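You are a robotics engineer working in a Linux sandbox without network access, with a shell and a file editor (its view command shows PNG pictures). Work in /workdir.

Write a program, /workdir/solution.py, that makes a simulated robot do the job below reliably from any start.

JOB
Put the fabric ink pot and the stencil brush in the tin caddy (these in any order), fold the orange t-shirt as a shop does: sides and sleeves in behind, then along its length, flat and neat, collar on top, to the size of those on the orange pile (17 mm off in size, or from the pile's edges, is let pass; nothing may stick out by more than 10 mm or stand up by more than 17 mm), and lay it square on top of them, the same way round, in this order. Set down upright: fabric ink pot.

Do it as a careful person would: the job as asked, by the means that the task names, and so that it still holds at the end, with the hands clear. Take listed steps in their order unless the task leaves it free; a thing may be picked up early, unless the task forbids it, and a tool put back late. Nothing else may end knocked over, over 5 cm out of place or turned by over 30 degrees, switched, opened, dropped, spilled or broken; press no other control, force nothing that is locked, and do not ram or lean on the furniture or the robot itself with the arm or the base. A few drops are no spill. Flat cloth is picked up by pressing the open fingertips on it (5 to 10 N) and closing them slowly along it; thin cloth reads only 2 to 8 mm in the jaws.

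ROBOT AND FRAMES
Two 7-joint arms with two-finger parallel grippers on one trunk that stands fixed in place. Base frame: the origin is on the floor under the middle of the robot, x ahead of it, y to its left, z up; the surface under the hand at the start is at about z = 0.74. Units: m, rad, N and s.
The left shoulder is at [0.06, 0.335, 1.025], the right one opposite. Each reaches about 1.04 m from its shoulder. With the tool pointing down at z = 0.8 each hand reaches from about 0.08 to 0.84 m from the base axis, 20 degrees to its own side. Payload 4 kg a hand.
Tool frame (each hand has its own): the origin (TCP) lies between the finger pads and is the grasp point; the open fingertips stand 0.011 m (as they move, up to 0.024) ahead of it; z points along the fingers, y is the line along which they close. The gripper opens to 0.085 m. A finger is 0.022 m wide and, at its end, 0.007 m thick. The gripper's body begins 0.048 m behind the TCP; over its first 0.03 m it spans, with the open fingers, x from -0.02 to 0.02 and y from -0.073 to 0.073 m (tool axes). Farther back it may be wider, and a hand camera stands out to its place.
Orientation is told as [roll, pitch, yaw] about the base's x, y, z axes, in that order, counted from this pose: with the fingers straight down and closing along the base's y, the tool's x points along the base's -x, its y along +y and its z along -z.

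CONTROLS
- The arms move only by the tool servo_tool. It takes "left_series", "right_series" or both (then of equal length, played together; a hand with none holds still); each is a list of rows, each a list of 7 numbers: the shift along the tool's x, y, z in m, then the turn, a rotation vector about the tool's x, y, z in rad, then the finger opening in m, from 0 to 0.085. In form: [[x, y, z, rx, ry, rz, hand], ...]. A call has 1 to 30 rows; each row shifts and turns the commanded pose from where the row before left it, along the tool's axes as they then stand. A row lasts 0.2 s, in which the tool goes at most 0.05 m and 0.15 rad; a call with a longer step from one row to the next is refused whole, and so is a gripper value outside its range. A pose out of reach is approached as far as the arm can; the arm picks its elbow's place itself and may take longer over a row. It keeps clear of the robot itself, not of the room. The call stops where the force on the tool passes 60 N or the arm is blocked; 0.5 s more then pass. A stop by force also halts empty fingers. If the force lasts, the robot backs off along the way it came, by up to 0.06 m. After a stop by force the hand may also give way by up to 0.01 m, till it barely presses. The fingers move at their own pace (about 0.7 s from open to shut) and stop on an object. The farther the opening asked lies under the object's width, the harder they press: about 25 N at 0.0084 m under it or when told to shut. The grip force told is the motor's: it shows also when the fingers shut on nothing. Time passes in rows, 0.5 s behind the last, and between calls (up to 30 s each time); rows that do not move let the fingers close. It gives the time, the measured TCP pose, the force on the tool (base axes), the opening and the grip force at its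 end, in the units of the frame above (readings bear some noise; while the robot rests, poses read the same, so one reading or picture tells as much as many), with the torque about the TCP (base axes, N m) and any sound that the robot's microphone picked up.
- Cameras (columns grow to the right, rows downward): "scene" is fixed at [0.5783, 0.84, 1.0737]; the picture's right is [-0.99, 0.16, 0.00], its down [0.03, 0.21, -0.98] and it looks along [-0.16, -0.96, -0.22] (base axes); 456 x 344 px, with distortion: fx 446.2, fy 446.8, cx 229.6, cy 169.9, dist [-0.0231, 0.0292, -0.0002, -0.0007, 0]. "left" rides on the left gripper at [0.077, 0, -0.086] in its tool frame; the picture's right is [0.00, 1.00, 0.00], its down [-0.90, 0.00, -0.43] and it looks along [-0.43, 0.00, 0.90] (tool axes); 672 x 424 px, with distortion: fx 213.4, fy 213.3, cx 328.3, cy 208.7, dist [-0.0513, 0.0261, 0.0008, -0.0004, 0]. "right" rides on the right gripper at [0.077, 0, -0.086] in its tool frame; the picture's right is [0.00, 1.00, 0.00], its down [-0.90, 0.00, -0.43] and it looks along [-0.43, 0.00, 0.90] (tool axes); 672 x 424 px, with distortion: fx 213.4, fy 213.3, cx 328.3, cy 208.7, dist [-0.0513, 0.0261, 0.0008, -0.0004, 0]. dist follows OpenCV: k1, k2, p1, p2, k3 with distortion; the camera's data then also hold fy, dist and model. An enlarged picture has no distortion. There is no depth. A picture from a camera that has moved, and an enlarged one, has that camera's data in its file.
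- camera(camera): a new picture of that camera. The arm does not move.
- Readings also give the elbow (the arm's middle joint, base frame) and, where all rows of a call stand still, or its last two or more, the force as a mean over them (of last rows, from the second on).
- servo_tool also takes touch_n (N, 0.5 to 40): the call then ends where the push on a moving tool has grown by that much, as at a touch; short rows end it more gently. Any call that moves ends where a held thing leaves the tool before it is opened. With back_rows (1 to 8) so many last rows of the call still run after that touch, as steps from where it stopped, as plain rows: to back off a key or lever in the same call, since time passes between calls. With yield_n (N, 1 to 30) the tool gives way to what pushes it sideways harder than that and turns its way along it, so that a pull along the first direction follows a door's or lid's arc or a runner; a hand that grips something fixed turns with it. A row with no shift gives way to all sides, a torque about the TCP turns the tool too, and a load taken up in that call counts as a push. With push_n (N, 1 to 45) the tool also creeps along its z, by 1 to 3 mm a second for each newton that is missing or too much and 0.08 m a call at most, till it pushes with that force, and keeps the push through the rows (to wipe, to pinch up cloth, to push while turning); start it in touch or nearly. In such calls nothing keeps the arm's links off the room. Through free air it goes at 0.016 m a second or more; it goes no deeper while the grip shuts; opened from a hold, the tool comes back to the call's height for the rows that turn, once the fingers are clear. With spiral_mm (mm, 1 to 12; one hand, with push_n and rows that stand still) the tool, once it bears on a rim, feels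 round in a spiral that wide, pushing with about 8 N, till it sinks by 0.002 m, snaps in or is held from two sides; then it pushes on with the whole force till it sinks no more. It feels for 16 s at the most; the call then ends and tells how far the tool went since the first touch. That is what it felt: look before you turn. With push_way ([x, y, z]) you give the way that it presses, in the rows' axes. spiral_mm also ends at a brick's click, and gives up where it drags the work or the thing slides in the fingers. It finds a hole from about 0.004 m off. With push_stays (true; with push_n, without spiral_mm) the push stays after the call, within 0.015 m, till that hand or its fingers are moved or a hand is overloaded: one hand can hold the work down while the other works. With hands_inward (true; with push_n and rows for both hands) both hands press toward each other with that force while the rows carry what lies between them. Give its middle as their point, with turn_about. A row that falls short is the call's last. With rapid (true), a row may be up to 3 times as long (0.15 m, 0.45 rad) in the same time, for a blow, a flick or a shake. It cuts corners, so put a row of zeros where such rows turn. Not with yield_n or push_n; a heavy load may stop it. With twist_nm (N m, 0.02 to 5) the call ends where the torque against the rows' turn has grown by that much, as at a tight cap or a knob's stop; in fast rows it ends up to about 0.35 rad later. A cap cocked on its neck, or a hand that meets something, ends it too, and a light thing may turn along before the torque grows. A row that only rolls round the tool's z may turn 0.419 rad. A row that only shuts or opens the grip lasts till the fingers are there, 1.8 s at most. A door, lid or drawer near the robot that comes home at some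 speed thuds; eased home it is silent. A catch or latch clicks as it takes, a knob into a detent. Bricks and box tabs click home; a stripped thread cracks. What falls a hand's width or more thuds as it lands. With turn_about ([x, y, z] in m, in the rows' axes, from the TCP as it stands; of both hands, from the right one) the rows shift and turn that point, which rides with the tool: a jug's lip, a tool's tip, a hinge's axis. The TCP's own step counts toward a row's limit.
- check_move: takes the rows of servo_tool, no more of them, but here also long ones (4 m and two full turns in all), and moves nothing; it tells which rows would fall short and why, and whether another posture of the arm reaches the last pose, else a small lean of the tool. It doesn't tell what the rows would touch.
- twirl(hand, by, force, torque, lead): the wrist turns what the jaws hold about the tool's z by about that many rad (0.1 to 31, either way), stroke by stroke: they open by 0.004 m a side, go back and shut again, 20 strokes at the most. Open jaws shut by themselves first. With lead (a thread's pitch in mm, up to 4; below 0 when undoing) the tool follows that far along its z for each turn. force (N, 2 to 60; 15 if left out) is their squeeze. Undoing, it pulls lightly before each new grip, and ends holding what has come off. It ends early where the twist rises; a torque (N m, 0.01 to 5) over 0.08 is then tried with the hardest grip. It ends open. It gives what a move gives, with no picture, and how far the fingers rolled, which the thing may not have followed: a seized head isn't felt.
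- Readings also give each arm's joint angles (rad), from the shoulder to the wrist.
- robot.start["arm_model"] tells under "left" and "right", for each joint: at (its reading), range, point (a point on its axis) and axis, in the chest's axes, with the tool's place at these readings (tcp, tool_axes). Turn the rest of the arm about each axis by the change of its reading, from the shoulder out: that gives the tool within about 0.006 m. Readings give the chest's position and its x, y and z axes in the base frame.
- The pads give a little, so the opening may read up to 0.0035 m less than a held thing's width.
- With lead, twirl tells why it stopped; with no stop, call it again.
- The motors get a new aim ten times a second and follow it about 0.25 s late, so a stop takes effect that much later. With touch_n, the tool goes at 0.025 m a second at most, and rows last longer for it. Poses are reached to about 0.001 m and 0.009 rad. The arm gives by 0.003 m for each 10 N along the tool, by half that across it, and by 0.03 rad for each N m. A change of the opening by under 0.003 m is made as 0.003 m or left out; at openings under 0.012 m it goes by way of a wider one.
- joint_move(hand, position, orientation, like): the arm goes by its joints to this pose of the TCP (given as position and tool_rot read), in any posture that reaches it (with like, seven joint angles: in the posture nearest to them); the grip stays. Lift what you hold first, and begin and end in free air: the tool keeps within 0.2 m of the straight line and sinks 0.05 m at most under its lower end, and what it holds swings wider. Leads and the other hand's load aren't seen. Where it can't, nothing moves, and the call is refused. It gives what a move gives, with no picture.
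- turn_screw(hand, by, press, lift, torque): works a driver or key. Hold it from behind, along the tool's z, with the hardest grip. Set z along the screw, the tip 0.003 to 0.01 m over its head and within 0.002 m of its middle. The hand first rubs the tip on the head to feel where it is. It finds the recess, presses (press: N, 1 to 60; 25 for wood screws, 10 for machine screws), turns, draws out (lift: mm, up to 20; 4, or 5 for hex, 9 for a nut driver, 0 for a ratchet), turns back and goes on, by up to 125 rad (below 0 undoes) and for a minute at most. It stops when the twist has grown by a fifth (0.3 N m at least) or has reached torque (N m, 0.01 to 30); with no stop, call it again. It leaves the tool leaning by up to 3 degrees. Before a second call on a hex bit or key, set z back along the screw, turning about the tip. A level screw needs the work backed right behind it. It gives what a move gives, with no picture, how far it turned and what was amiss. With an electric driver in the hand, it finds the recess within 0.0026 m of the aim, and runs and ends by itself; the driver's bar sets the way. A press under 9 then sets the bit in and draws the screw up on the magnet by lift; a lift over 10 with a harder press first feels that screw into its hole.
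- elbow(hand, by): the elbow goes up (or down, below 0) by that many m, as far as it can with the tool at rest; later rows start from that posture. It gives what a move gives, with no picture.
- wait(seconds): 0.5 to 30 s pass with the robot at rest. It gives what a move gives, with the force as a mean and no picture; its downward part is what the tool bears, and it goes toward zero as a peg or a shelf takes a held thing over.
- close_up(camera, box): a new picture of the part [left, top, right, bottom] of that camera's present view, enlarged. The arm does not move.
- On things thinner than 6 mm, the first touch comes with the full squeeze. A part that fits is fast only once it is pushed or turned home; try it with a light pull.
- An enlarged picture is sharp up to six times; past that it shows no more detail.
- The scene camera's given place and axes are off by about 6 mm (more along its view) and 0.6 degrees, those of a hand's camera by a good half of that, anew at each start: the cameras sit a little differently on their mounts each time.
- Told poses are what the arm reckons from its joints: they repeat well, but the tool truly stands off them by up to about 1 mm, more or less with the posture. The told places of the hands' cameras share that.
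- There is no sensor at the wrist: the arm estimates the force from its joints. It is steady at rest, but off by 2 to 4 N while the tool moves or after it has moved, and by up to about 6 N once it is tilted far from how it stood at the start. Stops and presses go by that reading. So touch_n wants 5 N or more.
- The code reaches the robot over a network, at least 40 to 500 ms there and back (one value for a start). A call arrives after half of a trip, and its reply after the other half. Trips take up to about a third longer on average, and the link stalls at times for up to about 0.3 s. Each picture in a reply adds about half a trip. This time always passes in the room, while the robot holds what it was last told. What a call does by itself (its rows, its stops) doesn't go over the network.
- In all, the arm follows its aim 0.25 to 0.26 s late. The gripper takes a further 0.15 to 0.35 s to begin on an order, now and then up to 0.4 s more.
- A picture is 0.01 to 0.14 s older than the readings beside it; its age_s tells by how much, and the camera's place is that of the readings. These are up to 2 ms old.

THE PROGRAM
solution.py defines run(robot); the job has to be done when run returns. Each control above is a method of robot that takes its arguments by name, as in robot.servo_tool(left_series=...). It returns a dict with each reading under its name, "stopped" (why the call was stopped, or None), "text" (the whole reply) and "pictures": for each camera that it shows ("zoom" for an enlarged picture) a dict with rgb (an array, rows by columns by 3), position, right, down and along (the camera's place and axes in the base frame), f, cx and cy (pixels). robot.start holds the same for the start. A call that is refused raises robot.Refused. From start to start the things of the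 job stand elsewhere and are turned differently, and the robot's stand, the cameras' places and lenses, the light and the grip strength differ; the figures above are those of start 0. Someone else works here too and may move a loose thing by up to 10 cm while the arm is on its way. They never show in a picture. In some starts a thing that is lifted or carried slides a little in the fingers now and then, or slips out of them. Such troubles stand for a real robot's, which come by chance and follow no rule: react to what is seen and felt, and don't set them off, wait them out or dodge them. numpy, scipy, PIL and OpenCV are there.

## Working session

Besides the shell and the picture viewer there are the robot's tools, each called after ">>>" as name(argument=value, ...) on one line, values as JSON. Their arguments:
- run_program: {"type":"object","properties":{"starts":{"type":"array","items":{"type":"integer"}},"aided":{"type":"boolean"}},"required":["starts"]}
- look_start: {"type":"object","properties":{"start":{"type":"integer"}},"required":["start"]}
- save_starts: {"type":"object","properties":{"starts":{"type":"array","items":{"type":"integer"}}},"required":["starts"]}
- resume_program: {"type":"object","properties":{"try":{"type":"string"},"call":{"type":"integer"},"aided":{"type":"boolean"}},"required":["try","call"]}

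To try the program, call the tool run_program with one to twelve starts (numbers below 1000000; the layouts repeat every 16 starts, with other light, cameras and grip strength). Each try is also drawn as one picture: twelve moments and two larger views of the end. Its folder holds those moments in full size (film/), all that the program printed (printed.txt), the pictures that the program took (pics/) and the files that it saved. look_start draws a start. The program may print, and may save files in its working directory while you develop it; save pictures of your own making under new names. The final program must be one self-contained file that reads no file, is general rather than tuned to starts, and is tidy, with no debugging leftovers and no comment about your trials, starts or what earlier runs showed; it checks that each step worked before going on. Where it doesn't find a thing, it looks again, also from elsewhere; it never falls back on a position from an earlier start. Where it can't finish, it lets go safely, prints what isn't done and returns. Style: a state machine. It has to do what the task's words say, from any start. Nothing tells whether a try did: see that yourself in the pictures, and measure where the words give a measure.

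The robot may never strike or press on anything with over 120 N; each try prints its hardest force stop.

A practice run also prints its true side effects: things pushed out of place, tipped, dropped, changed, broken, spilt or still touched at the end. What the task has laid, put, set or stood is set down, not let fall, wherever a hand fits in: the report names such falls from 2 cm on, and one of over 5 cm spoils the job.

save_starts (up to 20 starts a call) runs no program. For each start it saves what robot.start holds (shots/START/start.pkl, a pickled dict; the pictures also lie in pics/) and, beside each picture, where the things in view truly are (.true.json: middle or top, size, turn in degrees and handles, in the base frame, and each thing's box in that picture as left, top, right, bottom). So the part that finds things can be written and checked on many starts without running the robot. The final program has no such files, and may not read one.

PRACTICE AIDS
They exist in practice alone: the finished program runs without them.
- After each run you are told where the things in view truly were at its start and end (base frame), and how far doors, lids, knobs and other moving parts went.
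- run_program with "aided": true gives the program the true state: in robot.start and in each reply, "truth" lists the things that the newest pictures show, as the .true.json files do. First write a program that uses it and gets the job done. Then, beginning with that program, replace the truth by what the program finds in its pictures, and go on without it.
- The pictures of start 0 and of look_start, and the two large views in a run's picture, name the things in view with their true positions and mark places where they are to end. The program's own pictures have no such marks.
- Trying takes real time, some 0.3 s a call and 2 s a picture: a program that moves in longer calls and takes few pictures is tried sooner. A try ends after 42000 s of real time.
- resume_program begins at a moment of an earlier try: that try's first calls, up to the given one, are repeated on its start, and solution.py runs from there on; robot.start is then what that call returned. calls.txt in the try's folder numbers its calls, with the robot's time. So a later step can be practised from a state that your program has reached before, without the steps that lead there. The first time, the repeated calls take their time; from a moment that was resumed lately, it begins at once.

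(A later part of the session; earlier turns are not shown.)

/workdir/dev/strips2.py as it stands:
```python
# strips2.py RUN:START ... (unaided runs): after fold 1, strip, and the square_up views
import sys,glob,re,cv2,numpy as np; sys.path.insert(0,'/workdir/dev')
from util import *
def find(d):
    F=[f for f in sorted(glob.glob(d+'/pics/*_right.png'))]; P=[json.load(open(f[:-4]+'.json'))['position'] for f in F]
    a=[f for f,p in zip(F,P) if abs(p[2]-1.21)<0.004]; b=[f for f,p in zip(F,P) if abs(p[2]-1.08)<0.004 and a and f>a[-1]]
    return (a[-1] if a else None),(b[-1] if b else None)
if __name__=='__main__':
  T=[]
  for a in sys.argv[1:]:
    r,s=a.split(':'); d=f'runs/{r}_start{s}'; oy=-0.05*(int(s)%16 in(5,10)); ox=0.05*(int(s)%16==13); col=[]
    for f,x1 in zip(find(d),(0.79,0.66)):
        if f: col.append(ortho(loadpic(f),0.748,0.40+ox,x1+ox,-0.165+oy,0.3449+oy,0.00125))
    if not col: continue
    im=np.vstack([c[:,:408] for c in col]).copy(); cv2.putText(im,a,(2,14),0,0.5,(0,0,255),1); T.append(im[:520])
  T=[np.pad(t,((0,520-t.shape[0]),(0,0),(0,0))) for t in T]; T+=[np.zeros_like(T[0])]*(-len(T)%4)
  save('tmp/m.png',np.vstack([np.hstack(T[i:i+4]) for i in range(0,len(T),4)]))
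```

View /workdir/tmp/m.png

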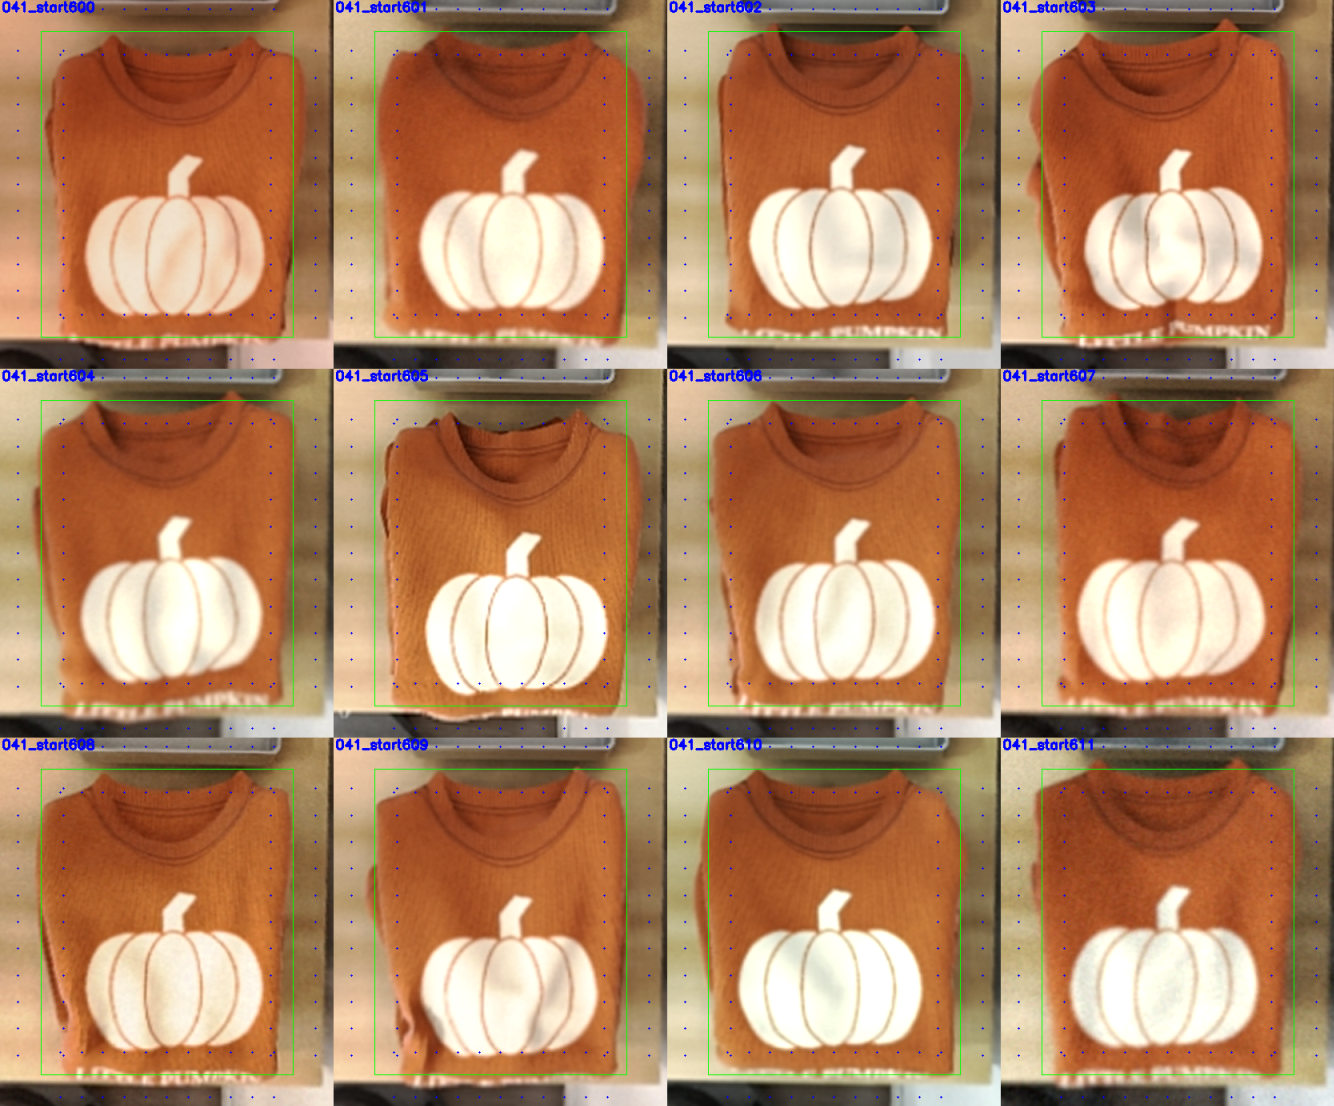

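>>> run_program(starts=[612,613,614,615,616,617,618,619,620,621,622,623], aided=true)

```text
start 612: the program ran to its end; ended at 279 s after 96 calls; force stops 0; side effects: none; picture: runs/042_start612/film.png
truly, at the start (base frame, m): fabric ink pot middle [0.506, -0.214, 0.766], turned -80.0 degrees; tin caddy top [0.735, -0.365, 0.743], turned -90.0 degrees; stencil brush middle [0.465, 0.197, 0.787], turned -119.0 degrees; orange t-shirt middle [0.646, -0.005, 0.742], its own corners (two of the hem, then the upper outer ends) [[0.415, 0.162, 0.742], [0.415, -0.171, 0.742], [0.761, -0.257, 0.743], [0.761, 0.247, 0.743]], the middle of its top edge [0.849, -0.005, 0.742], 100% lying open; folded orange t-shirt middle [0.536, -0.36, 0.771], turned -89.0 degrees; folded orange t-shirt middle [0.535, -0.368, 0.75], turned -91.0 degrees; tin caddy middle [0.735, -0.365, 0.755], turned -90.0 degrees
truly, at the end (base frame, m): fabric ink pot middle [0.753, -0.398, 0.77], turned -171.0 degrees; tin caddy top [0.735, -0.365, 0.743], turned -90.0 degrees; stencil brush middle [0.758, -0.329, 0.791], turned -172.0 degrees; orange t-shirt middle [0.523, -0.36, 0.796], its own corners (two of the hem, then the upper outer ends) [[0.608, -0.329, 0.789], [0.595, -0.395, 0.788], [0.589, -0.32, 0.806], [0.582, -0.394, 0.796]], the middle of its top edge [0.641, -0.36, 0.783], 29% lying open; folded orange t-shirt middle [0.536, -0.36, 0.771], turned -89.0 degrees; folded orange t-shirt middle [0.535, -0.368, 0.75], turned -91.0 degrees; tin caddy middle [0.735, -0.365, 0.755], turned -90.0 degrees; checked napkin middle [0.607, 0.469, 0.76], its own corners [[0.706, 0.527, 0.741], [0.652, 0.406, 0.741], [0.652, 0.416, 0.756], [0.493, 0.545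, 0.741]], 28% lying open
The job is done.

start 613: the program ran to its end; ended at 269 s after 97 calls; force stops 0; side effects: none; picture: runs/042_start613/film.png
truly, at the start (base frame, m): fabric ink pot middle [0.499, -0.257, 0.766], turned -91.0 degrees; tin caddy top [0.735, -0.415, 0.743], turned -90.0 degrees; stencil brush middle [0.542, 0.18, 0.787], turned -120.0 degrees; orange t-shirt middle [0.646, -0.055, 0.742], its own corners (two of the hem, then the upper outer ends) [[0.415, 0.111, 0.742], [0.415, -0.222, 0.742], [0.761, -0.308, 0.743], [0.761, 0.197, 0.743]], the middle of its top edge [0.849, -0.055, 0.742], 100% lying open; folded orange t-shirt middle [0.536, -0.41, 0.771], turned -89.0 degrees; folded orange t-shirt middle [0.535, -0.418, 0.75], turned -91.0 degrees; tin caddy middle [0.735, -0.415, 0.755], turned -90.0 degrees
truly, at the end (base frame, m): fabric ink pot middle [0.754, -0.45, 0.77], turned 177.0 degrees; tin caddy top [0.735, -0.415, 0.743], turned -90.0 degrees; stencil brush middle [0.759, -0.379, 0.791], turned -167.0 degrees; orange t-shirt middle [0.522, -0.411, 0.794], its own corners (two of the hem, then the upper outer ends) [[0.579, -0.333, 0.799], [0.605, -0.472, 0.785], [0.587, -0.362, 0.8], [0.59, -0.445, 0.792]], the middle of its top edge [0.642, -0.412, 0.783], 30% lying open; folded orange t-shirt middle [0.536, -0.41, 0.771], turned -89.0 degrees; folded orange t-shirt middle [0.535, -0.418, 0.75], turned -91.0 degrees; tin caddy middle [0.735, -0.415, 0.755], turned -90.0 degrees
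inspect: the t-shirt stands out over the pile
Not done: lay it square on the pile.

start 614: the program ran to its end; ended at 275 s after 97 calls; force stops 0; side effects: none; picture: runs/042_start614/film.png
truly, at the start (base frame, m): fabric ink pot middle [0.48, -0.206, 0.766], turned -82.0 degrees; tin caddy top [0.735, -0.365, 0.743], turned -90.0 degrees; stencil brush middle [0.587, 0.257, 0.787], turned -116.0 degrees; orange t-shirt middle [0.646, -0.005, 0.742], its own corners (two of the hem, then the upper outer ends) [[0.415, 0.161, 0.742], [0.415, -0.172, 0.742], [0.761, -0.258, 0.743], [0.761, 0.247, 0.743]], the middle of its top edge [0.849, -0.005, 0.742], 100% lying open; folded orange t-shirt middle [0.536, -0.36, 0.771], turned -89.0 degrees; folded orange t-shirt middle [0.535, -0.368, 0.75], turned -91.0 degrees; tin caddy middle [0.735, -0.365, 0.755], turned -90.0 degrees
truly, at the end (base frame, m): fabric ink pot middle [0.754, -0.398, 0.77], turned -172.0 degrees; tin caddy top [0.735, -0.365, 0.743], turned -90.0 degrees; stencil brush middle [0.756, -0.326, 0.791], turned -165.0 degrees; orange t-shirt middle [0.52, -0.365, 0.798], its own corners (two of the hem, then the upper outer ends) [[0.594, -0.322, 0.786], [0.598, -0.396, 0.792], [0.588, -0.322, 0.803], [0.573, -0.412, 0.804]], the middle of its top edge [0.64, -0.365, 0.783], 28% lying open; folded orange t-shirt middle [0.536, -0.36, 0.771], turned -89.0 degrees; folded orange t-shirt middle [0.535, -0.368, 0.75], turned -91.0 degrees; tin caddy middle [0.735, -0.365, 0.755], turned -90.0 degrees; checked napkin middle [0.607, 0.469, 0.76], its own corners [[0.706, 0.527, 0.741], [0.653, 0.406, 0.741], [0.652, 0.416, 0.756], [0.493, 0.545, 0.741]],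 28% lying open
The job is done.

start 615: the program ran to its end; ended at 262 s after 96 calls; force stops 0; side effects: none; picture: runs/042_start615/film.png
truly, at the start (base frame, m): fabric ink pot middle [0.48, -0.207, 0.766], turned -101.0 degrees; tin caddy top [0.735, -0.365, 0.743], turned -90.0 degrees; stencil brush middle [0.573, 0.186, 0.787], turned -126.0 degrees; orange t-shirt middle [0.646, -0.005, 0.742], its own corners (two of the hem, then the upper outer ends) [[0.415, 0.162, 0.742], [0.415, -0.171, 0.742], [0.761, -0.257, 0.743], [0.761, 0.247, 0.743]], the middle of its top edge [0.849, -0.005, 0.742], 100% lying open; folded orange t-shirt middle [0.536, -0.36, 0.771], turned -89.0 degrees; folded orange t-shirt middle [0.535, -0.368, 0.75], turned -91.0 degrees; checked napkin middle [0.607, 0.469, 0.76], its own corners [[0.706, 0.527, 0.741], [0.652, 0.406, 0.741], [0.652, 0.416, 0.756], [0.493, 0.545, 0.741]], 28% lying open; tin caddy middle [0.735, -0.365, 0.755], turned -90.0 degrees
truly, at the end (base frame, m): fabric ink pot middle [0.754, -0.398, 0.77], turned 170.0 degrees; tin caddy top [0.735, -0.365, 0.743], turned -90.0 degrees; stencil brush middle [0.758, -0.327, 0.791], turned -171.0 degrees; orange t-shirt middle [0.519, -0.366, 0.798], its own corners (two of the hem, then the upper outer ends) [[0.59, -0.338, 0.788], [0.594, -0.415, 0.789], [0.58, -0.309, 0.802], [0.569, -0.422, 0.805]], the middle of its top edge [0.636, -0.36, 0.783], 28% lying open; folded orange t-shirt middle [0.536, -0.36, 0.771], turned -89.0 degrees; folded orange t-shirt middle [0.535, -0.368, 0.75], turned -91.0 degrees; tin caddy middle [0.735, -0.365, 0.755], turned -90.0 degrees
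The job is done.

start 616: the program ran to its end; ended at 284 s after 113 calls; force stops 0; side effects: none; picture: runs/042_start616/film.png
truly, at the start (base frame, m): fabric ink pot middle [0.526, -0.217, 0.766], turned -81.0 degrees; tin caddy top [0.735, -0.365, 0.743], turned -90.0 degrees; stencil brush middle [0.608, 0.306, 0.752], turned 137.0 degrees; orange t-shirt middle [0.646, -0.005, 0.742], its own corners (two of the hem, then the upper outer ends) [[0.415, 0.162, 0.742], [0.415, -0.171, 0.742], [0.761, -0.257, 0.743], [0.761, 0.247, 0.743]], the middle of its top edge [0.849, -0.005, 0.742], 100% lying open; folded orange t-shirt middle [0.53, -0.359, 0.771], turned -90.0 degrees; folded orange t-shirt middle [0.529, -0.368, 0.75], turned -93.0 degrees; tin caddy middle [0.735, -0.365, 0.755], turned -90.0 degrees
truly, at the end (base frame, m): fabric ink pot middle [0.76, -0.401, 0.77], turned -169.0 degrees; tin caddy top [0.735, -0.365, 0.743], turned -90.0 degrees; stencil brush middle [0.735, -0.334, 0.756], turned 129.0 degrees; orange t-shirt middle [0.516, -0.359, 0.796], its own corners (two of the hem, then the upper outer ends) [[0.603, -0.313, 0.787], [0.584, -0.402, 0.786], [0.567, -0.302, 0.809], [0.573, -0.415, 0.8]], the middle of its top edge [0.635, -0.372, 0.783], 28% lying open; folded orange t-shirt middle [0.53, -0.359, 0.771], turned -90.0 degrees; folded orange t-shirt middle [0.529, -0.368, 0.75], turned -93.0 degrees; tin caddy middle [0.735, -0.365, 0.755], turned -90.0 degrees; checked napkin middle [0.607, 0.469, 0.76], its own corners [[0.706, 0.527, 0.741], [0.652, 0.406, 0.741], [0.652, 0.416, 0.756], [0.493, 0.545, 0.741]], 28% lying open
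The job is done.

start 617: the program ran to its end; ended at 309 s after 119 calls; force stops 0; side effects: none; picture: runs/042_start617/film.png
truly, at the start (base frame, m): fabric ink pot middle [0.559, -0.206, 0.766], turned -86.0 degrees; tin caddy top [0.735, -0.365, 0.743], turned -90.0 degrees; stencil brush middle [0.61, 0.287, 0.752], turned -83.0 degrees; orange t-shirt middle [0.646, -0.005, 0.742], its own corners (two of the hem, then the upper outer ends) [[0.415, 0.162, 0.742], [0.415, -0.171, 0.742], [0.761, -0.257, 0.743], [0.761, 0.247, 0.743]], the middle of its top edge [0.849, -0.005, 0.742], 100% lying open; folded orange t-shirt middle [0.536, -0.36, 0.771], turned -89.0 degrees; folded orange t-shirt middle [0.535, -0.368, 0.75], turned -91.0 degrees; tin caddy middle [0.735, -0.365, 0.755], turned -90.0 degrees
truly, at the end (base frame, m): fabric ink pot middle [0.756, -0.403, 0.77], turned -178.0 degrees; tin caddy top [0.735, -0.365, 0.743], turned -90.0 degrees; stencil brush middle [0.74, -0.329, 0.756], turned -51.0 degrees; orange t-shirt middle [0.522, -0.362, 0.796], its own corners (two of the hem, then the upper outer ends) [[0.604, -0.306, 0.786], [0.589, -0.388, 0.788], [0.595, -0.325, 0.802], [0.578, -0.396, 0.8]], the middle of its top edge [0.64, -0.359, 0.783], 29% lying open; folded orange t-shirt middle [0.536, -0.36, 0.771], turned -89.0 degrees; folded orange t-shirt middle [0.535, -0.368, 0.75], turned -91.0 degrees; tin caddy middle [0.735, -0.365, 0.755], turned -90.0 degrees
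The job is done.

start 618: the program ran to its end; ended at 278 s after 102 calls; force stops 0; side effects: none; picture: runs/042_start618/film.png
truly, at the start (base frame, m): fabric ink pot middle [0.493, -0.27, 0.766], turned -91.0 degrees; tin caddy top [0.735, -0.415, 0.743], turned -90.0 degrees; stencil brush middle [0.478, 0.168, 0.787], turned -58.0 degrees; orange t-shirt middle [0.646, -0.055, 0.742], its own corners (two of the hem, then the upper outer ends) [[0.415, 0.111, 0.742], [0.415, -0.222, 0.742], [0.761, -0.308, 0.743], [0.761, 0.197, 0.743]], the middle of its top edge [0.849, -0.055, 0.742], 100% lying open; folded orange t-shirt middle [0.536, -0.41, 0.771], turned -89.0 degrees; folded orange t-shirt middle [0.535, -0.418, 0.75], turned -91.0 degrees; tin caddy middle [0.735, -0.415, 0.755], turned -90.0 degrees
truly, at the end (base frame, m): fabric ink pot middle [0.754, -0.445, 0.77], turned 178.0 degrees; tin caddy top [0.735, -0.415, 0.743], turned -90.0 degrees; stencil brush middle [0.76, -0.375, 0.791], turned -107.0 degrees; orange t-shirt middle [0.521, -0.417, 0.797], its own corners (two of the hem, then the upper outer ends) [[0.604, -0.377, 0.785], [0.598, -0.445, 0.794], [0.585, -0.375, 0.806], [0.558, -0.466, 0.797]], the middle of its top edge [0.628, -0.423, 0.783], 27% lying open; folded orange t-shirt middle [0.536, -0.41, 0.771], turned -89.0 degrees; folded orange t-shirt middle [0.535, -0.418, 0.75], turned -91.0 degrees; tin caddy middle [0.735, -0.415, 0.755], turned -90.0 degrees
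The job is done.

start 619: the program ran to its end; ended at 248 s after 100 calls; force stops 0; side effects: none; picture: runs/042_start619/film.png
truly, at the start (base frame, m): fabric ink pot middle [0.54, -0.206, 0.766], turned -71.0 degrees; tin caddy top [0.735, -0.365, 0.743], turned -90.0 degrees; stencil brush middle [0.565, 0.238, 0.787], turned -105.0 degrees; orange t-shirt middle [0.646, -0.005, 0.742], its own corners (two of the hem, then the upper outer ends) [[0.415, 0.162, 0.742], [0.415, -0.171, 0.742], [0.761, -0.257, 0.743], [0.761, 0.247, 0.743]], the middle of its top edge [0.849, -0.005, 0.742], 100% lying open; folded orange t-shirt middle [0.536, -0.36, 0.771], turned -89.0 degrees; folded orange t-shirt middle [0.535, -0.368, 0.75], turned -91.0 degrees; tin caddy middle [0.735, -0.365, 0.755], turned -90.0 degrees
truly, at the end (base frame, m): fabric ink pot middle [0.757, -0.398, 0.77], turned -164.0 degrees; tin caddy top [0.735, -0.365, 0.743], turned -90.0 degrees; stencil brush middle [0.759, -0.328, 0.791], turned -154.0 degrees; orange t-shirt middle [0.514, -0.358, 0.796], its own corners (two of the hem, then the upper outer ends) [[0.597, -0.273, 0.787], [0.593, -0.424, 0.787], [0.576, -0.305, 0.798], [0.562, -0.394, 0.8]], the middle of its top edge [0.633, -0.349, 0.783], 29% lying open; folded orange t-shirt middle [0.536, -0.36, 0.771], turned -89.0 degrees; folded orange t-shirt middle [0.535, -0.368, 0.75], turned -91.0 degrees; tin caddy middle [0.735, -0.365, 0.755], turned -90.0 degrees; checked napkin middle [0.607, 0.469, 0.76], its own corners [[0.706, 0.527, 0.741], [0.652, 0.406, 0.741], [0.652, 0.416, 0.756], [0.493, 0.545, 0.741]], 28% lying open
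inspect: the t-shirt stands out over the pile
Not done: lay it square on the pile.

start 620: the program ran to its end; ended at 295 s after 116 calls; force stops 0; side effects: none; picture: runs/042_start620/film.png
truly, at the start (base frame, m): fabric ink pot middle [0.56, -0.204, 0.766], turned -90.0 degrees; tin caddy top [0.735, -0.365, 0.743], turned -90.0 degrees; stencil brush middle [0.536, 0.324, 0.752], turned -72.0 degrees; orange t-shirt middle [0.646, -0.005, 0.742], its own corners (two of the hem, then the upper outer ends) [[0.415, 0.161, 0.742], [0.415, -0.172, 0.742], [0.761, -0.258, 0.743], [0.761, 0.247, 0.743]], the middle of its top edge [0.849, -0.005, 0.742], 100% lying open; folded orange t-shirt middle [0.536, -0.36, 0.771], turned -89.0 degrees; folded orange t-shirt middle [0.535, -0.368, 0.75], turned -91.0 degrees; tin caddy middle [0.735, -0.365, 0.755], turned -90.0 degrees
truly, at the end (base frame, m): fabric ink pot middle [0.755, -0.403, 0.77], turned 175.0 degrees; tin caddy top [0.735, -0.365, 0.743], turned -90.0 degrees; stencil brush middle [0.736, -0.331, 0.756], turned -52.0 degrees; orange t-shirt middle [0.526, -0.364, 0.796], its own corners (two of the hem, then the upper outer ends) [[0.604, -0.333, 0.784], [0.608, -0.414, 0.785], [0.598, -0.32, 0.804], [0.581, -0.412, 0.801]], the middle of its top edge [0.64, -0.371, 0.783], 28% lying open; folded orange t-shirt middle [0.536, -0.36, 0.771], turned -89.0 degrees; folded orange t-shirt middle [0.535, -0.368, 0.75], turned -91.0 degrees; tin caddy middle [0.735, -0.365, 0.755], turned -90.0 degrees
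The job is done.

start 621: the program ran to its end; ended at 255 s after 108 calls; force stops 0; side effects: none; picture: runs/042_start621/film.png
truly, at the start (base frame, m): fabric ink pot middle [0.578, -0.208, 0.766], turned -85.0 degrees; tin caddy top [0.785, -0.365, 0.743], turned -90.0 degrees; stencil brush middle [0.535, 0.265, 0.752], turned -17.0 degrees; orange t-shirt middle [0.696, -0.005, 0.742], its own corners (two of the hem, then the upper outer ends) [[0.465, 0.161, 0.742], [0.465, -0.172, 0.742], [0.811, -0.258, 0.743], [0.811, 0.247, 0.743]], the middle of its top edge [0.899, -0.005, 0.742], 100% lying open; folded orange t-shirt middle [0.586, -0.36, 0.771], turned -89.0 degrees; folded orange t-shirt middle [0.585, -0.368, 0.75], turned -91.0 degrees; checked napkin middle [0.657, 0.469, 0.76], its own corners [[0.756, 0.527, 0.741], [0.703, 0.406, 0.741], [0.702, 0.416, 0.756], [0.543, 0.545, 0.741]], 28% lying open
truly, at the end (base frame, m): fabric ink pot middle [0.805, -0.402, 0.77], turned -179.0 degrees; tin caddy top [0.785, -0.365, 0.743], turned -90.0 degrees; stencil brush middle [0.786, -0.331, 0.756], turned -53.0 degrees; orange t-shirt middle [0.573, 0.111, 0.747], its own corners (two of the hem, then the upper outer ends) [[0.528, -0.122, 0.742], [0.614, -0.12, 0.742], [0.512, 0.217, 0.745], [0.651, 0.219, 0.744]], the middle of its top edge [0.57, 0.311, 0.742], 51% lying open; checked napkin middle [0.657, 0.469, 0.76], its own corners [[0.756, 0.527, 0.741], [0.703, 0.406, 0.741], [0.702, 0.416, 0.756], [0.543, 0.545, 0.741]], 28% lying open; folded orange t-shirt middle [0.586, -0.36, 0.771], turned -89.0 degrees
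pinch_middle: a hand did not get where it was sent
let_go: a hand did not get where it was sent
Not done: fold the t-shirt; lay it square on the pile.

start 622: the program ran to its end; ended at 300 s after 116 calls; force stops 0; side effects: none; picture: runs/042_start622/film.png
truly, at the start (base frame, m): fabric ink pot middle [0.481, -0.212, 0.766], turned -94.0 degrees; tin caddy top [0.735, -0.365, 0.743], turned -90.0 degrees; stencil brush middle [0.523, 0.214, 0.752], turned 153.0 degrees; orange t-shirt middle [0.646, -0.005, 0.742], its own corners (two of the hem, then the upper outer ends) [[0.415, 0.161, 0.742], [0.415, -0.172, 0.742], [0.761, -0.258, 0.743], [0.761, 0.247, 0.743]], the middle of its top edge [0.849, -0.005, 0.742], 100% lying open; folded orange t-shirt middle [0.536, -0.36, 0.771], turned -89.0 degrees; folded orange t-shirt middle [0.535, -0.368, 0.75], turned -91.0 degrees; tin caddy middle [0.735, -0.365, 0.755], turned -90.0 degrees
truly, at the end (base frame, m): fabric ink pot middle [0.76, -0.403, 0.77], turned 177.0 degrees; tin caddy top [0.735, -0.365, 0.743], turned -90.0 degrees; stencil brush middle [0.734, -0.332, 0.756], turned 129.0 degrees; orange t-shirt middle [0.518, -0.368, 0.796], its own corners (two of the hem, then the upper outer ends) [[0.596, -0.327, 0.785], [0.606, -0.411, 0.786], [0.595, -0.333, 0.799], [0.563, -0.421, 0.799]], the middle of its top edge [0.634, -0.372, 0.783], 27% lying open; folded orange t-shirt middle [0.536, -0.36, 0.771], turned -89.0 degrees; folded orange t-shirt middle [0.535, -0.368, 0.75], turned -91.0 degrees; tin caddy middle [0.735, -0.365, 0.755], turned -90.0 degrees; checked napkin middle [0.607, 0.469, 0.76], its own corners [[0.706, 0.527, 0.741], [0.653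, 0.406, 0.741], [0.652, 0.416, 0.756], [0.493, 0.545, 0.741]], 28% lying open
The job is done.

start 623: the program ran to its end; ended at 287 s after 116 calls; force stops 0; side effects: none; picture: runs/042_start623/film.png
truly, at the start (base frame, m): fabric ink pot middle [0.513, -0.206, 0.766], turned -102.0 degrees; tin caddy top [0.735, -0.365, 0.743], turned -90.0 degrees; stencil brush middle [0.615, 0.241, 0.752], turned -26.0 degrees; orange t-shirt middle [0.646, -0.005, 0.742], its own corners (two of the hem, then the upper outer ends) [[0.415, 0.161, 0.742], [0.415, -0.172, 0.742], [0.761, -0.258, 0.743], [0.761, 0.247, 0.743]], the middle of its top edge [0.849, -0.005, 0.742], 100% lying open; folded orange t-shirt middle [0.536, -0.36, 0.771], turned -89.0 degrees; folded orange t-shirt middle [0.535, -0.368, 0.75], turned -91.0 degrees; tin caddy middle [0.735, -0.365, 0.755], turned -90.0 degrees
truly, at the end (base frame, m): fabric ink pot middle [0.755, -0.402, 0.77], turned 165.0 degrees; tin caddy top [0.735, -0.365, 0.743], turned -90.0 degrees; stencil brush middle [0.739, -0.329, 0.756], turned 128.0 degrees; orange t-shirt middle [0.516, -0.363, 0.797], its own corners (two of the hem, then the upper outer ends) [[0.599, -0.311, 0.786], [0.595, -0.413, 0.784], [0.574, -0.304, 0.804], [0.57, -0.411, 0.796]], the middle of its top edge [0.63, -0.358, 0.783], 27% lying open; folded orange t-shirt middle [0.536, -0.36, 0.771], turned -89.0 degrees; folded orange t-shirt middle [0.535, -0.368, 0.75], turned -91.0 degrees; tin caddy middle [0.735, -0.365, 0.755], turned -90.0 degrees
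The job is done.
```

```bash
cd /workdir && python3 dev/fact.py 041 042 2>&1 | tail -70
```

```text
/workdir/dev/judge.py:17: RuntimeWarning: divide by zero encountered in scalar divide
  im=cv2.remap(rgb,px[...,0],px[...,1],cv2.INTER_CUBIC); g=np.median(im[150:200,100:300,0]); im=np.clip(im*(175/g),0,255).astype(np.uint8)
/workdir/dev/judge.py:17: RuntimeWarning: invalid value encountered in multiply
  im=cv2.remap(rgb,px[...,0],px[...,1],cv2.INTER_CUBIC); g=np.median(im[150:200,100:300,0]); im=np.clip(im*(175/g),0,255).astype(np.uint8)
/workdir/dev/judge.py:17: RuntimeWarning: invalid value encountered in cast
  im=cv2.remap(rgb,px[...,0],px[...,1],cv2.INTER_CUBIC); g=np.median(im[150:200,100:300,0]); im=np.clip(im*(175/g),0,255).astype(np.uint8)
                             W     L     R    nL    nR   far  near   top  neck  hemL  hemR   slR   slL strip    hL    hR
042_start612  1000110      197    98    99    89    83   118   114    18    -2    30    36    39    35   174   5.6   6.7
042_start613  0101101      206   101   105    76    87   119   118    17    -4    76    63    47    36   165   7.1   7.7
042_start614  0100010      189    89   100    76    88   115   116    20    -7    37    37    37    53   177   6.0   7.6
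042_start615  1111010      183    86    98    70    87   114   117    17    -2    21    56    50    63   171   7.2   7.6
042_start616  0001011      194    97    97    79    82   115   112    19   -13    46    43    57    56   169   7.2   7.5
042_start617  1001100      198    93   105    85    85   116   117    21    -1    53    29    34    37   170   6.3   7.1
042_start618  1010001      192    90   102    71    88   108   114    21   -15    32    36    34    56   176   6.8   6.8
042_start619  1100001      211   104   107    79    91   112   119    22     9    86    65    54    34   172   6.4   7.0
042_start620  0010111      192    85   106    78    85   114   112    16   -13    26    55    39    53   165   6.5   6.7
runs/042_start621 ERR AttributeError("'NoneType' object has no attribute 'T'")
042_start622  0110100      194    87   108    79    86   108   119    19   -14    32    52    26    61   170   6.4   6.7
042_start623  1111111      193    92   101    75    87   110   121    20     0    48    54    55    52   165   7.6   7.6
base                     197.3  97.0 100.3  80.0  85.8 118.5 112.9  21.5  -4.4  53.2  37.4  36.8  35.0 175.6   6.1   6.7
inboard                    2.0   2.9  -0.8   0.6   0.5  -0.7   0.5  -0.5   4.3   3.9   0.5  -1.3  -4.7   1.2   0.0   0.0
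lowpress                   1.0   0.8   0.2  -1.4   1.3  -2.9   3.5  -0.3   0.1   8.2  11.8   7.8   2.8  -0.7   0.3   0.2
upright                   -5.4  -9.1   3.7  -4.7   1.5  -3.3   1.0  -1.8  -5.5 -22.4   4.2  -9.8  12.3   1.2   0.1   0.1
shoulder                  -2.8  -2.0  -0.8   0.0  -1.3   0.8  -0.3  -0.7   0.4  -8.2   3.4   3.8  11.6  -4.2   0.2   0.4
hem                       -1.6  -0.4  -1.2   0.5  -2.0   2.7  -0.2   0.2   1.9  -1.1  -6.5  -0.4  -0.5  -5.7   0.1  -0.2
bow                       -3.1  -2.3  -0.8  -0.1   0.4  -1.1   0.7  -1.3  -1.7  -7.5   2.7   3.4   1.5   1.0  -0.1   0.0
opening                    4.5   3.2   1.3   0.2   1.4  -2.1  -0.4  -0.5   0.2  16.7   2.2   5.6  -0.8  -1.3   0.8   0.5
resid sd                   5.7   4.0   5.2   4.8   2.3   3.7   2.7   2.3   6.8  14.8  11.7   8.5  10.8   3.6   0.5   0.4
se of effect               2.4   1.7   2.2   2.0   1.0   1.5   1.1   1.0   2.8   6.2   4.9   3.5   4.5   1.5   0.2   0.2
mean                     194.8  93.8 101.0  77.6  86.8 115.1 115.3  19.0  -4.4  49.0  46.5  41.9  45.6 171.4   6.8   7.2
```

```bash
cd /workdir && python3 dev/judge.py 042 2>&1 | tail -30; tail -40 runs/042_start621/log.txt | cut -c1-260
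```

```text
/workdir/dev/judge.py:17: RuntimeWarning: divide by zero encountered in scalar divide
  im=cv2.remap(rgb,px[...,0],px[...,1],cv2.INTER_CUBIC); g=np.median(im[150:200,100:300,0]); im=np.clip(im*(175/g),0,255).astype(np.uint8)
/workdir/dev/judge.py:17: RuntimeWarning: invalid value encountered in multiply
  im=cv2.remap(rgb,px[...,0],px[...,1],cv2.INTER_CUBIC); g=np.median(im[150:200,100:300,0]); im=np.clip(im*(175/g),0,255).astype(np.uint8)
/workdir/dev/judge.py:17: RuntimeWarning: invalid value encountered in cast
  im=cv2.remap(rgb,px[...,0],px[...,1],cv2.INTER_CUBIC); g=np.median(im[150:200,100:300,0]); im=np.clip(im*(175/g),0,255).astype(np.uint8)
042_start612       outline L  +4 R  +4 far  +3 near  -0 size 197x232 | box L  +8 R +10 far  +7 near  +5 size 206x240 | The job is done.
042_start613       outline L  +6 R +11 far  +5 near  +3 size 206x237 | box L  +7 R +13 far  +9 near +13 size 209x250 | inspect: the t-shirt stands out over the pile / Not done: lay it square on the pile.
042_start614       outline L  -5 R  +6 far  +1 near  +1 size 189x231 | The job is done.
042_start615       outline L  -9 R  +3 far  -1 near  +3 size 183x231 | The job is done.
042_start616       outline L  +3 R  +2 far  +1 near  -3 size 194x227 | The job is done.
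042_start617       outline L  -1 R +11 far  +1 near  +2 size 198x232 | The job is done.
042_start618       outline L  -5 R  +8 far  -7 near  -1 size 192x222 | box L  -6 R +13 far -74 near  +5 size 196x160 | The job is done.
042_start619       outline L +10 R +13 far  -3 near  +5 size 211x231 | inspect: the t-shirt stands out over the pile / Not done: lay it square on the pile.
042_start620       outline L  -9 R +12 far  -1 near  -3 size 192x225 | The job is done.
042_start621       | pinch_middle: a hand did not get where it was sent / let_go: a hand did not get where it was sent / Not done: fold the t-shirt; lay it square on the p
042_start622       outline L  -8 R +13 far  -7 near  +5 size 194x227 | box L  -6 R -47 far -10 near +12 size 136x230 | The job is done.
042_start623       outline L  -2 R  +6 far  -4 near  +6 size 193x231 | box L -80 R  +5 far  -0 near +11 size 114x239 | The job is done.
    PINCH pinch_second_side 0.0038 0.0038
STATE fold_second_side call=94 real=746
  [95] t=224.2 servo_tool   
       l [0.6313 0.2861 0.7726] F [-2.4, 0.9, 1.7] w 0.0035 el [0.43 0.36 1.23] q [-0.1  1.1 -0.3  1.   0.2  1.3  1.3]
       r [ 0.6653 -0.0911  0.7724] F [-0.9, -1.6, 0.9] w 0.0038 el [ 0.46 -0.23  1.13] q [ 0.3  1.3 -0.5  0.4  0.4  1.6  1.2]
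  [96] t=228.6 servo_tool   
       l [0.5088 0.4454 1.0224] F [-2.1, 0.1, 1.0] w 0.0851 el [0.21 0.41 1.41] q [-0.5  0.4 -0.4  1.4  0.1  1.3  1.6]
       r [ 0.5731 -0.0591  0.9627] F [1.1, -0.7, -0.1] w 0.022 el [ 0.34 -0.27  1.33] q [ 0.2  0.8 -0.6  1.1  0.4  1.4  0.9]
STATE check_pile call=96 real=957
  [97] t=231.8 joint_move   
       r [ 0.5193 -0.3626  1.0273] F [-0.6, -1.5, -1.9] w 0.022 el [ 0.19 -0.35  1.42] q [-0.1  0.3 -0.   1.5 -0.   1.2  0.1]
  [98] t=233.5 servo_tool   
       r [ 0.5193 -0.3616  1.0272] F [-0.5, -0.2, -2.3] w 0.0851 el [ 0.19 -0.35  1.42] q [-0.1  0.3 -0.   1.5 -0.   1.2  0.1]
  [99] t=233.5 camera right  
    = measure_stack (0.5874,-0.3624,1.6) 0.2157x0.1846 top 0.782
STATE pinch_middle call=99 real=961
  [100] t=237.0 servo_tool   
       r [0.4897 0.0898 0.9846] F [-0.1, -1.4, 0.0] w 0.0851 el [ 0.26 -0.15  1.35] q [ 0.8  0.7 -0.1  1.   0.1  1.3 -0.9]
  [101] t=237.0 camera right  
    TRUTH pinch_middle {'corners': [[0.672, -0.11, 0.745], [0.645, 0.311, 0.753], [0.493, 0.304, 0.749], [0.473, -0.113, 0.747]], 'top_z': 0.764, 'own_corners': [[0.528, -0.122, 0.742], [0.614, -0.12, 0.742], [0.512, 0.217, 0.745], [0.651, 0.219, 0.744]], 'nec
    = measure_strip (0.5754,0.1017,90.7) 0.4358x0.1692 top 0.745
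  [102] t=240.7 servo_tool   
       l [0.5092 0.4456 1.0222] F [-3.0, 1.8, -2.3] w 0.0851 el [0.21 0.38 1.41] q [-0.3  0.4 -0.   1.4 -0.   1.3  0.2]
       r [ 0.6373 -0.0946  0.9593] F [0.3, -0.8, 0.9] w 0.0851 el [ 0.33 -0.23  1.33] q [ 0.4  0.8 -0.1  1.   0.1  1.3 -0.5]
  [103] t=246.6 joint_move   
       l [0.5149 0.1549 0.9054] F [-1.4, 0.7, -2.5] w 0.0851 el [0.27 0.36 1.39] q [-0.1  0.5 -0.9  2.   1.2  0.7 -1.6]
  [104] t=247.9 joint_move   
       r [ 0.6301 -0.0941  0.9036] F [0.5, -1.0, 1.5] w 0.0851 el [ 0.39 -0.24  1.27] q [ 0.3  1.  -0.3  0.8  0.2  1.5 -0.5]
  [105] t=251.1 servo_tool   
       l [0.5165 0.085  0.8743] F [-2.2, -0.6, 0.6] w 0.0679 el [0.31 0.31 1.36] q [ 0.1  0.7 -0.8  2.   1.3  0.8 -1.8]
       r [0.6268 0.0669 0.8765] F [0.2, -1.6, -0.5] w 0.0679 el [ 0.41 -0.11  1.12] q [ 0.6  1.3 -0.2  0.   0.2  1.9 -0.6]
       !! right hand out of reach, approached as far as the arm can: row 9 (row 9: joint 4 at its end (1 is at the shoulder); short by 0.021 m and 0.0 rad)
  [106] t=252.7 wait   
  [107] t=254.3 servo_tool   
       l [0.5165 0.0852 0.8744] F [-2.2, -0.5, 0.6] w 0.0801 el [0.31 0.31 1.36] q [ 0.1  0.7 -0.8  2.   1.3  0.8 -1.8]
       r [0.627  0.0667 0.8769] F [0.2, -1.6, -0.6] w 0.0801 el [ 0.41 -0.11  1.12] q [ 0.6  1.3 -0.2  0.   0.2  1.9 -0.6]
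  [108] t=255.2 servo_tool   
       l [0.5053 0.0856 0.8939] F [-2.3, -1.6, -2.6] w 0.0801 el [0.3  0.31 1.37] q [ 0.1  0.6 -0.8  2.   1.3  0.8 -1.7]
       r [0.6267 0.0655 0.8876] F [0.2, -1.2, -0.7] w 0.0801 el [ 0.4  -0.11  1.13] q [ 0.6  1.3 -0.2  0.1  0.2  1.8 -0.6]
       !! right hand out of reach, approached as far as the arm can: row 1 (row 1: joint 4 at its end (1 is at the shoulder); short by 0.012 m and 0.0 rad)
```

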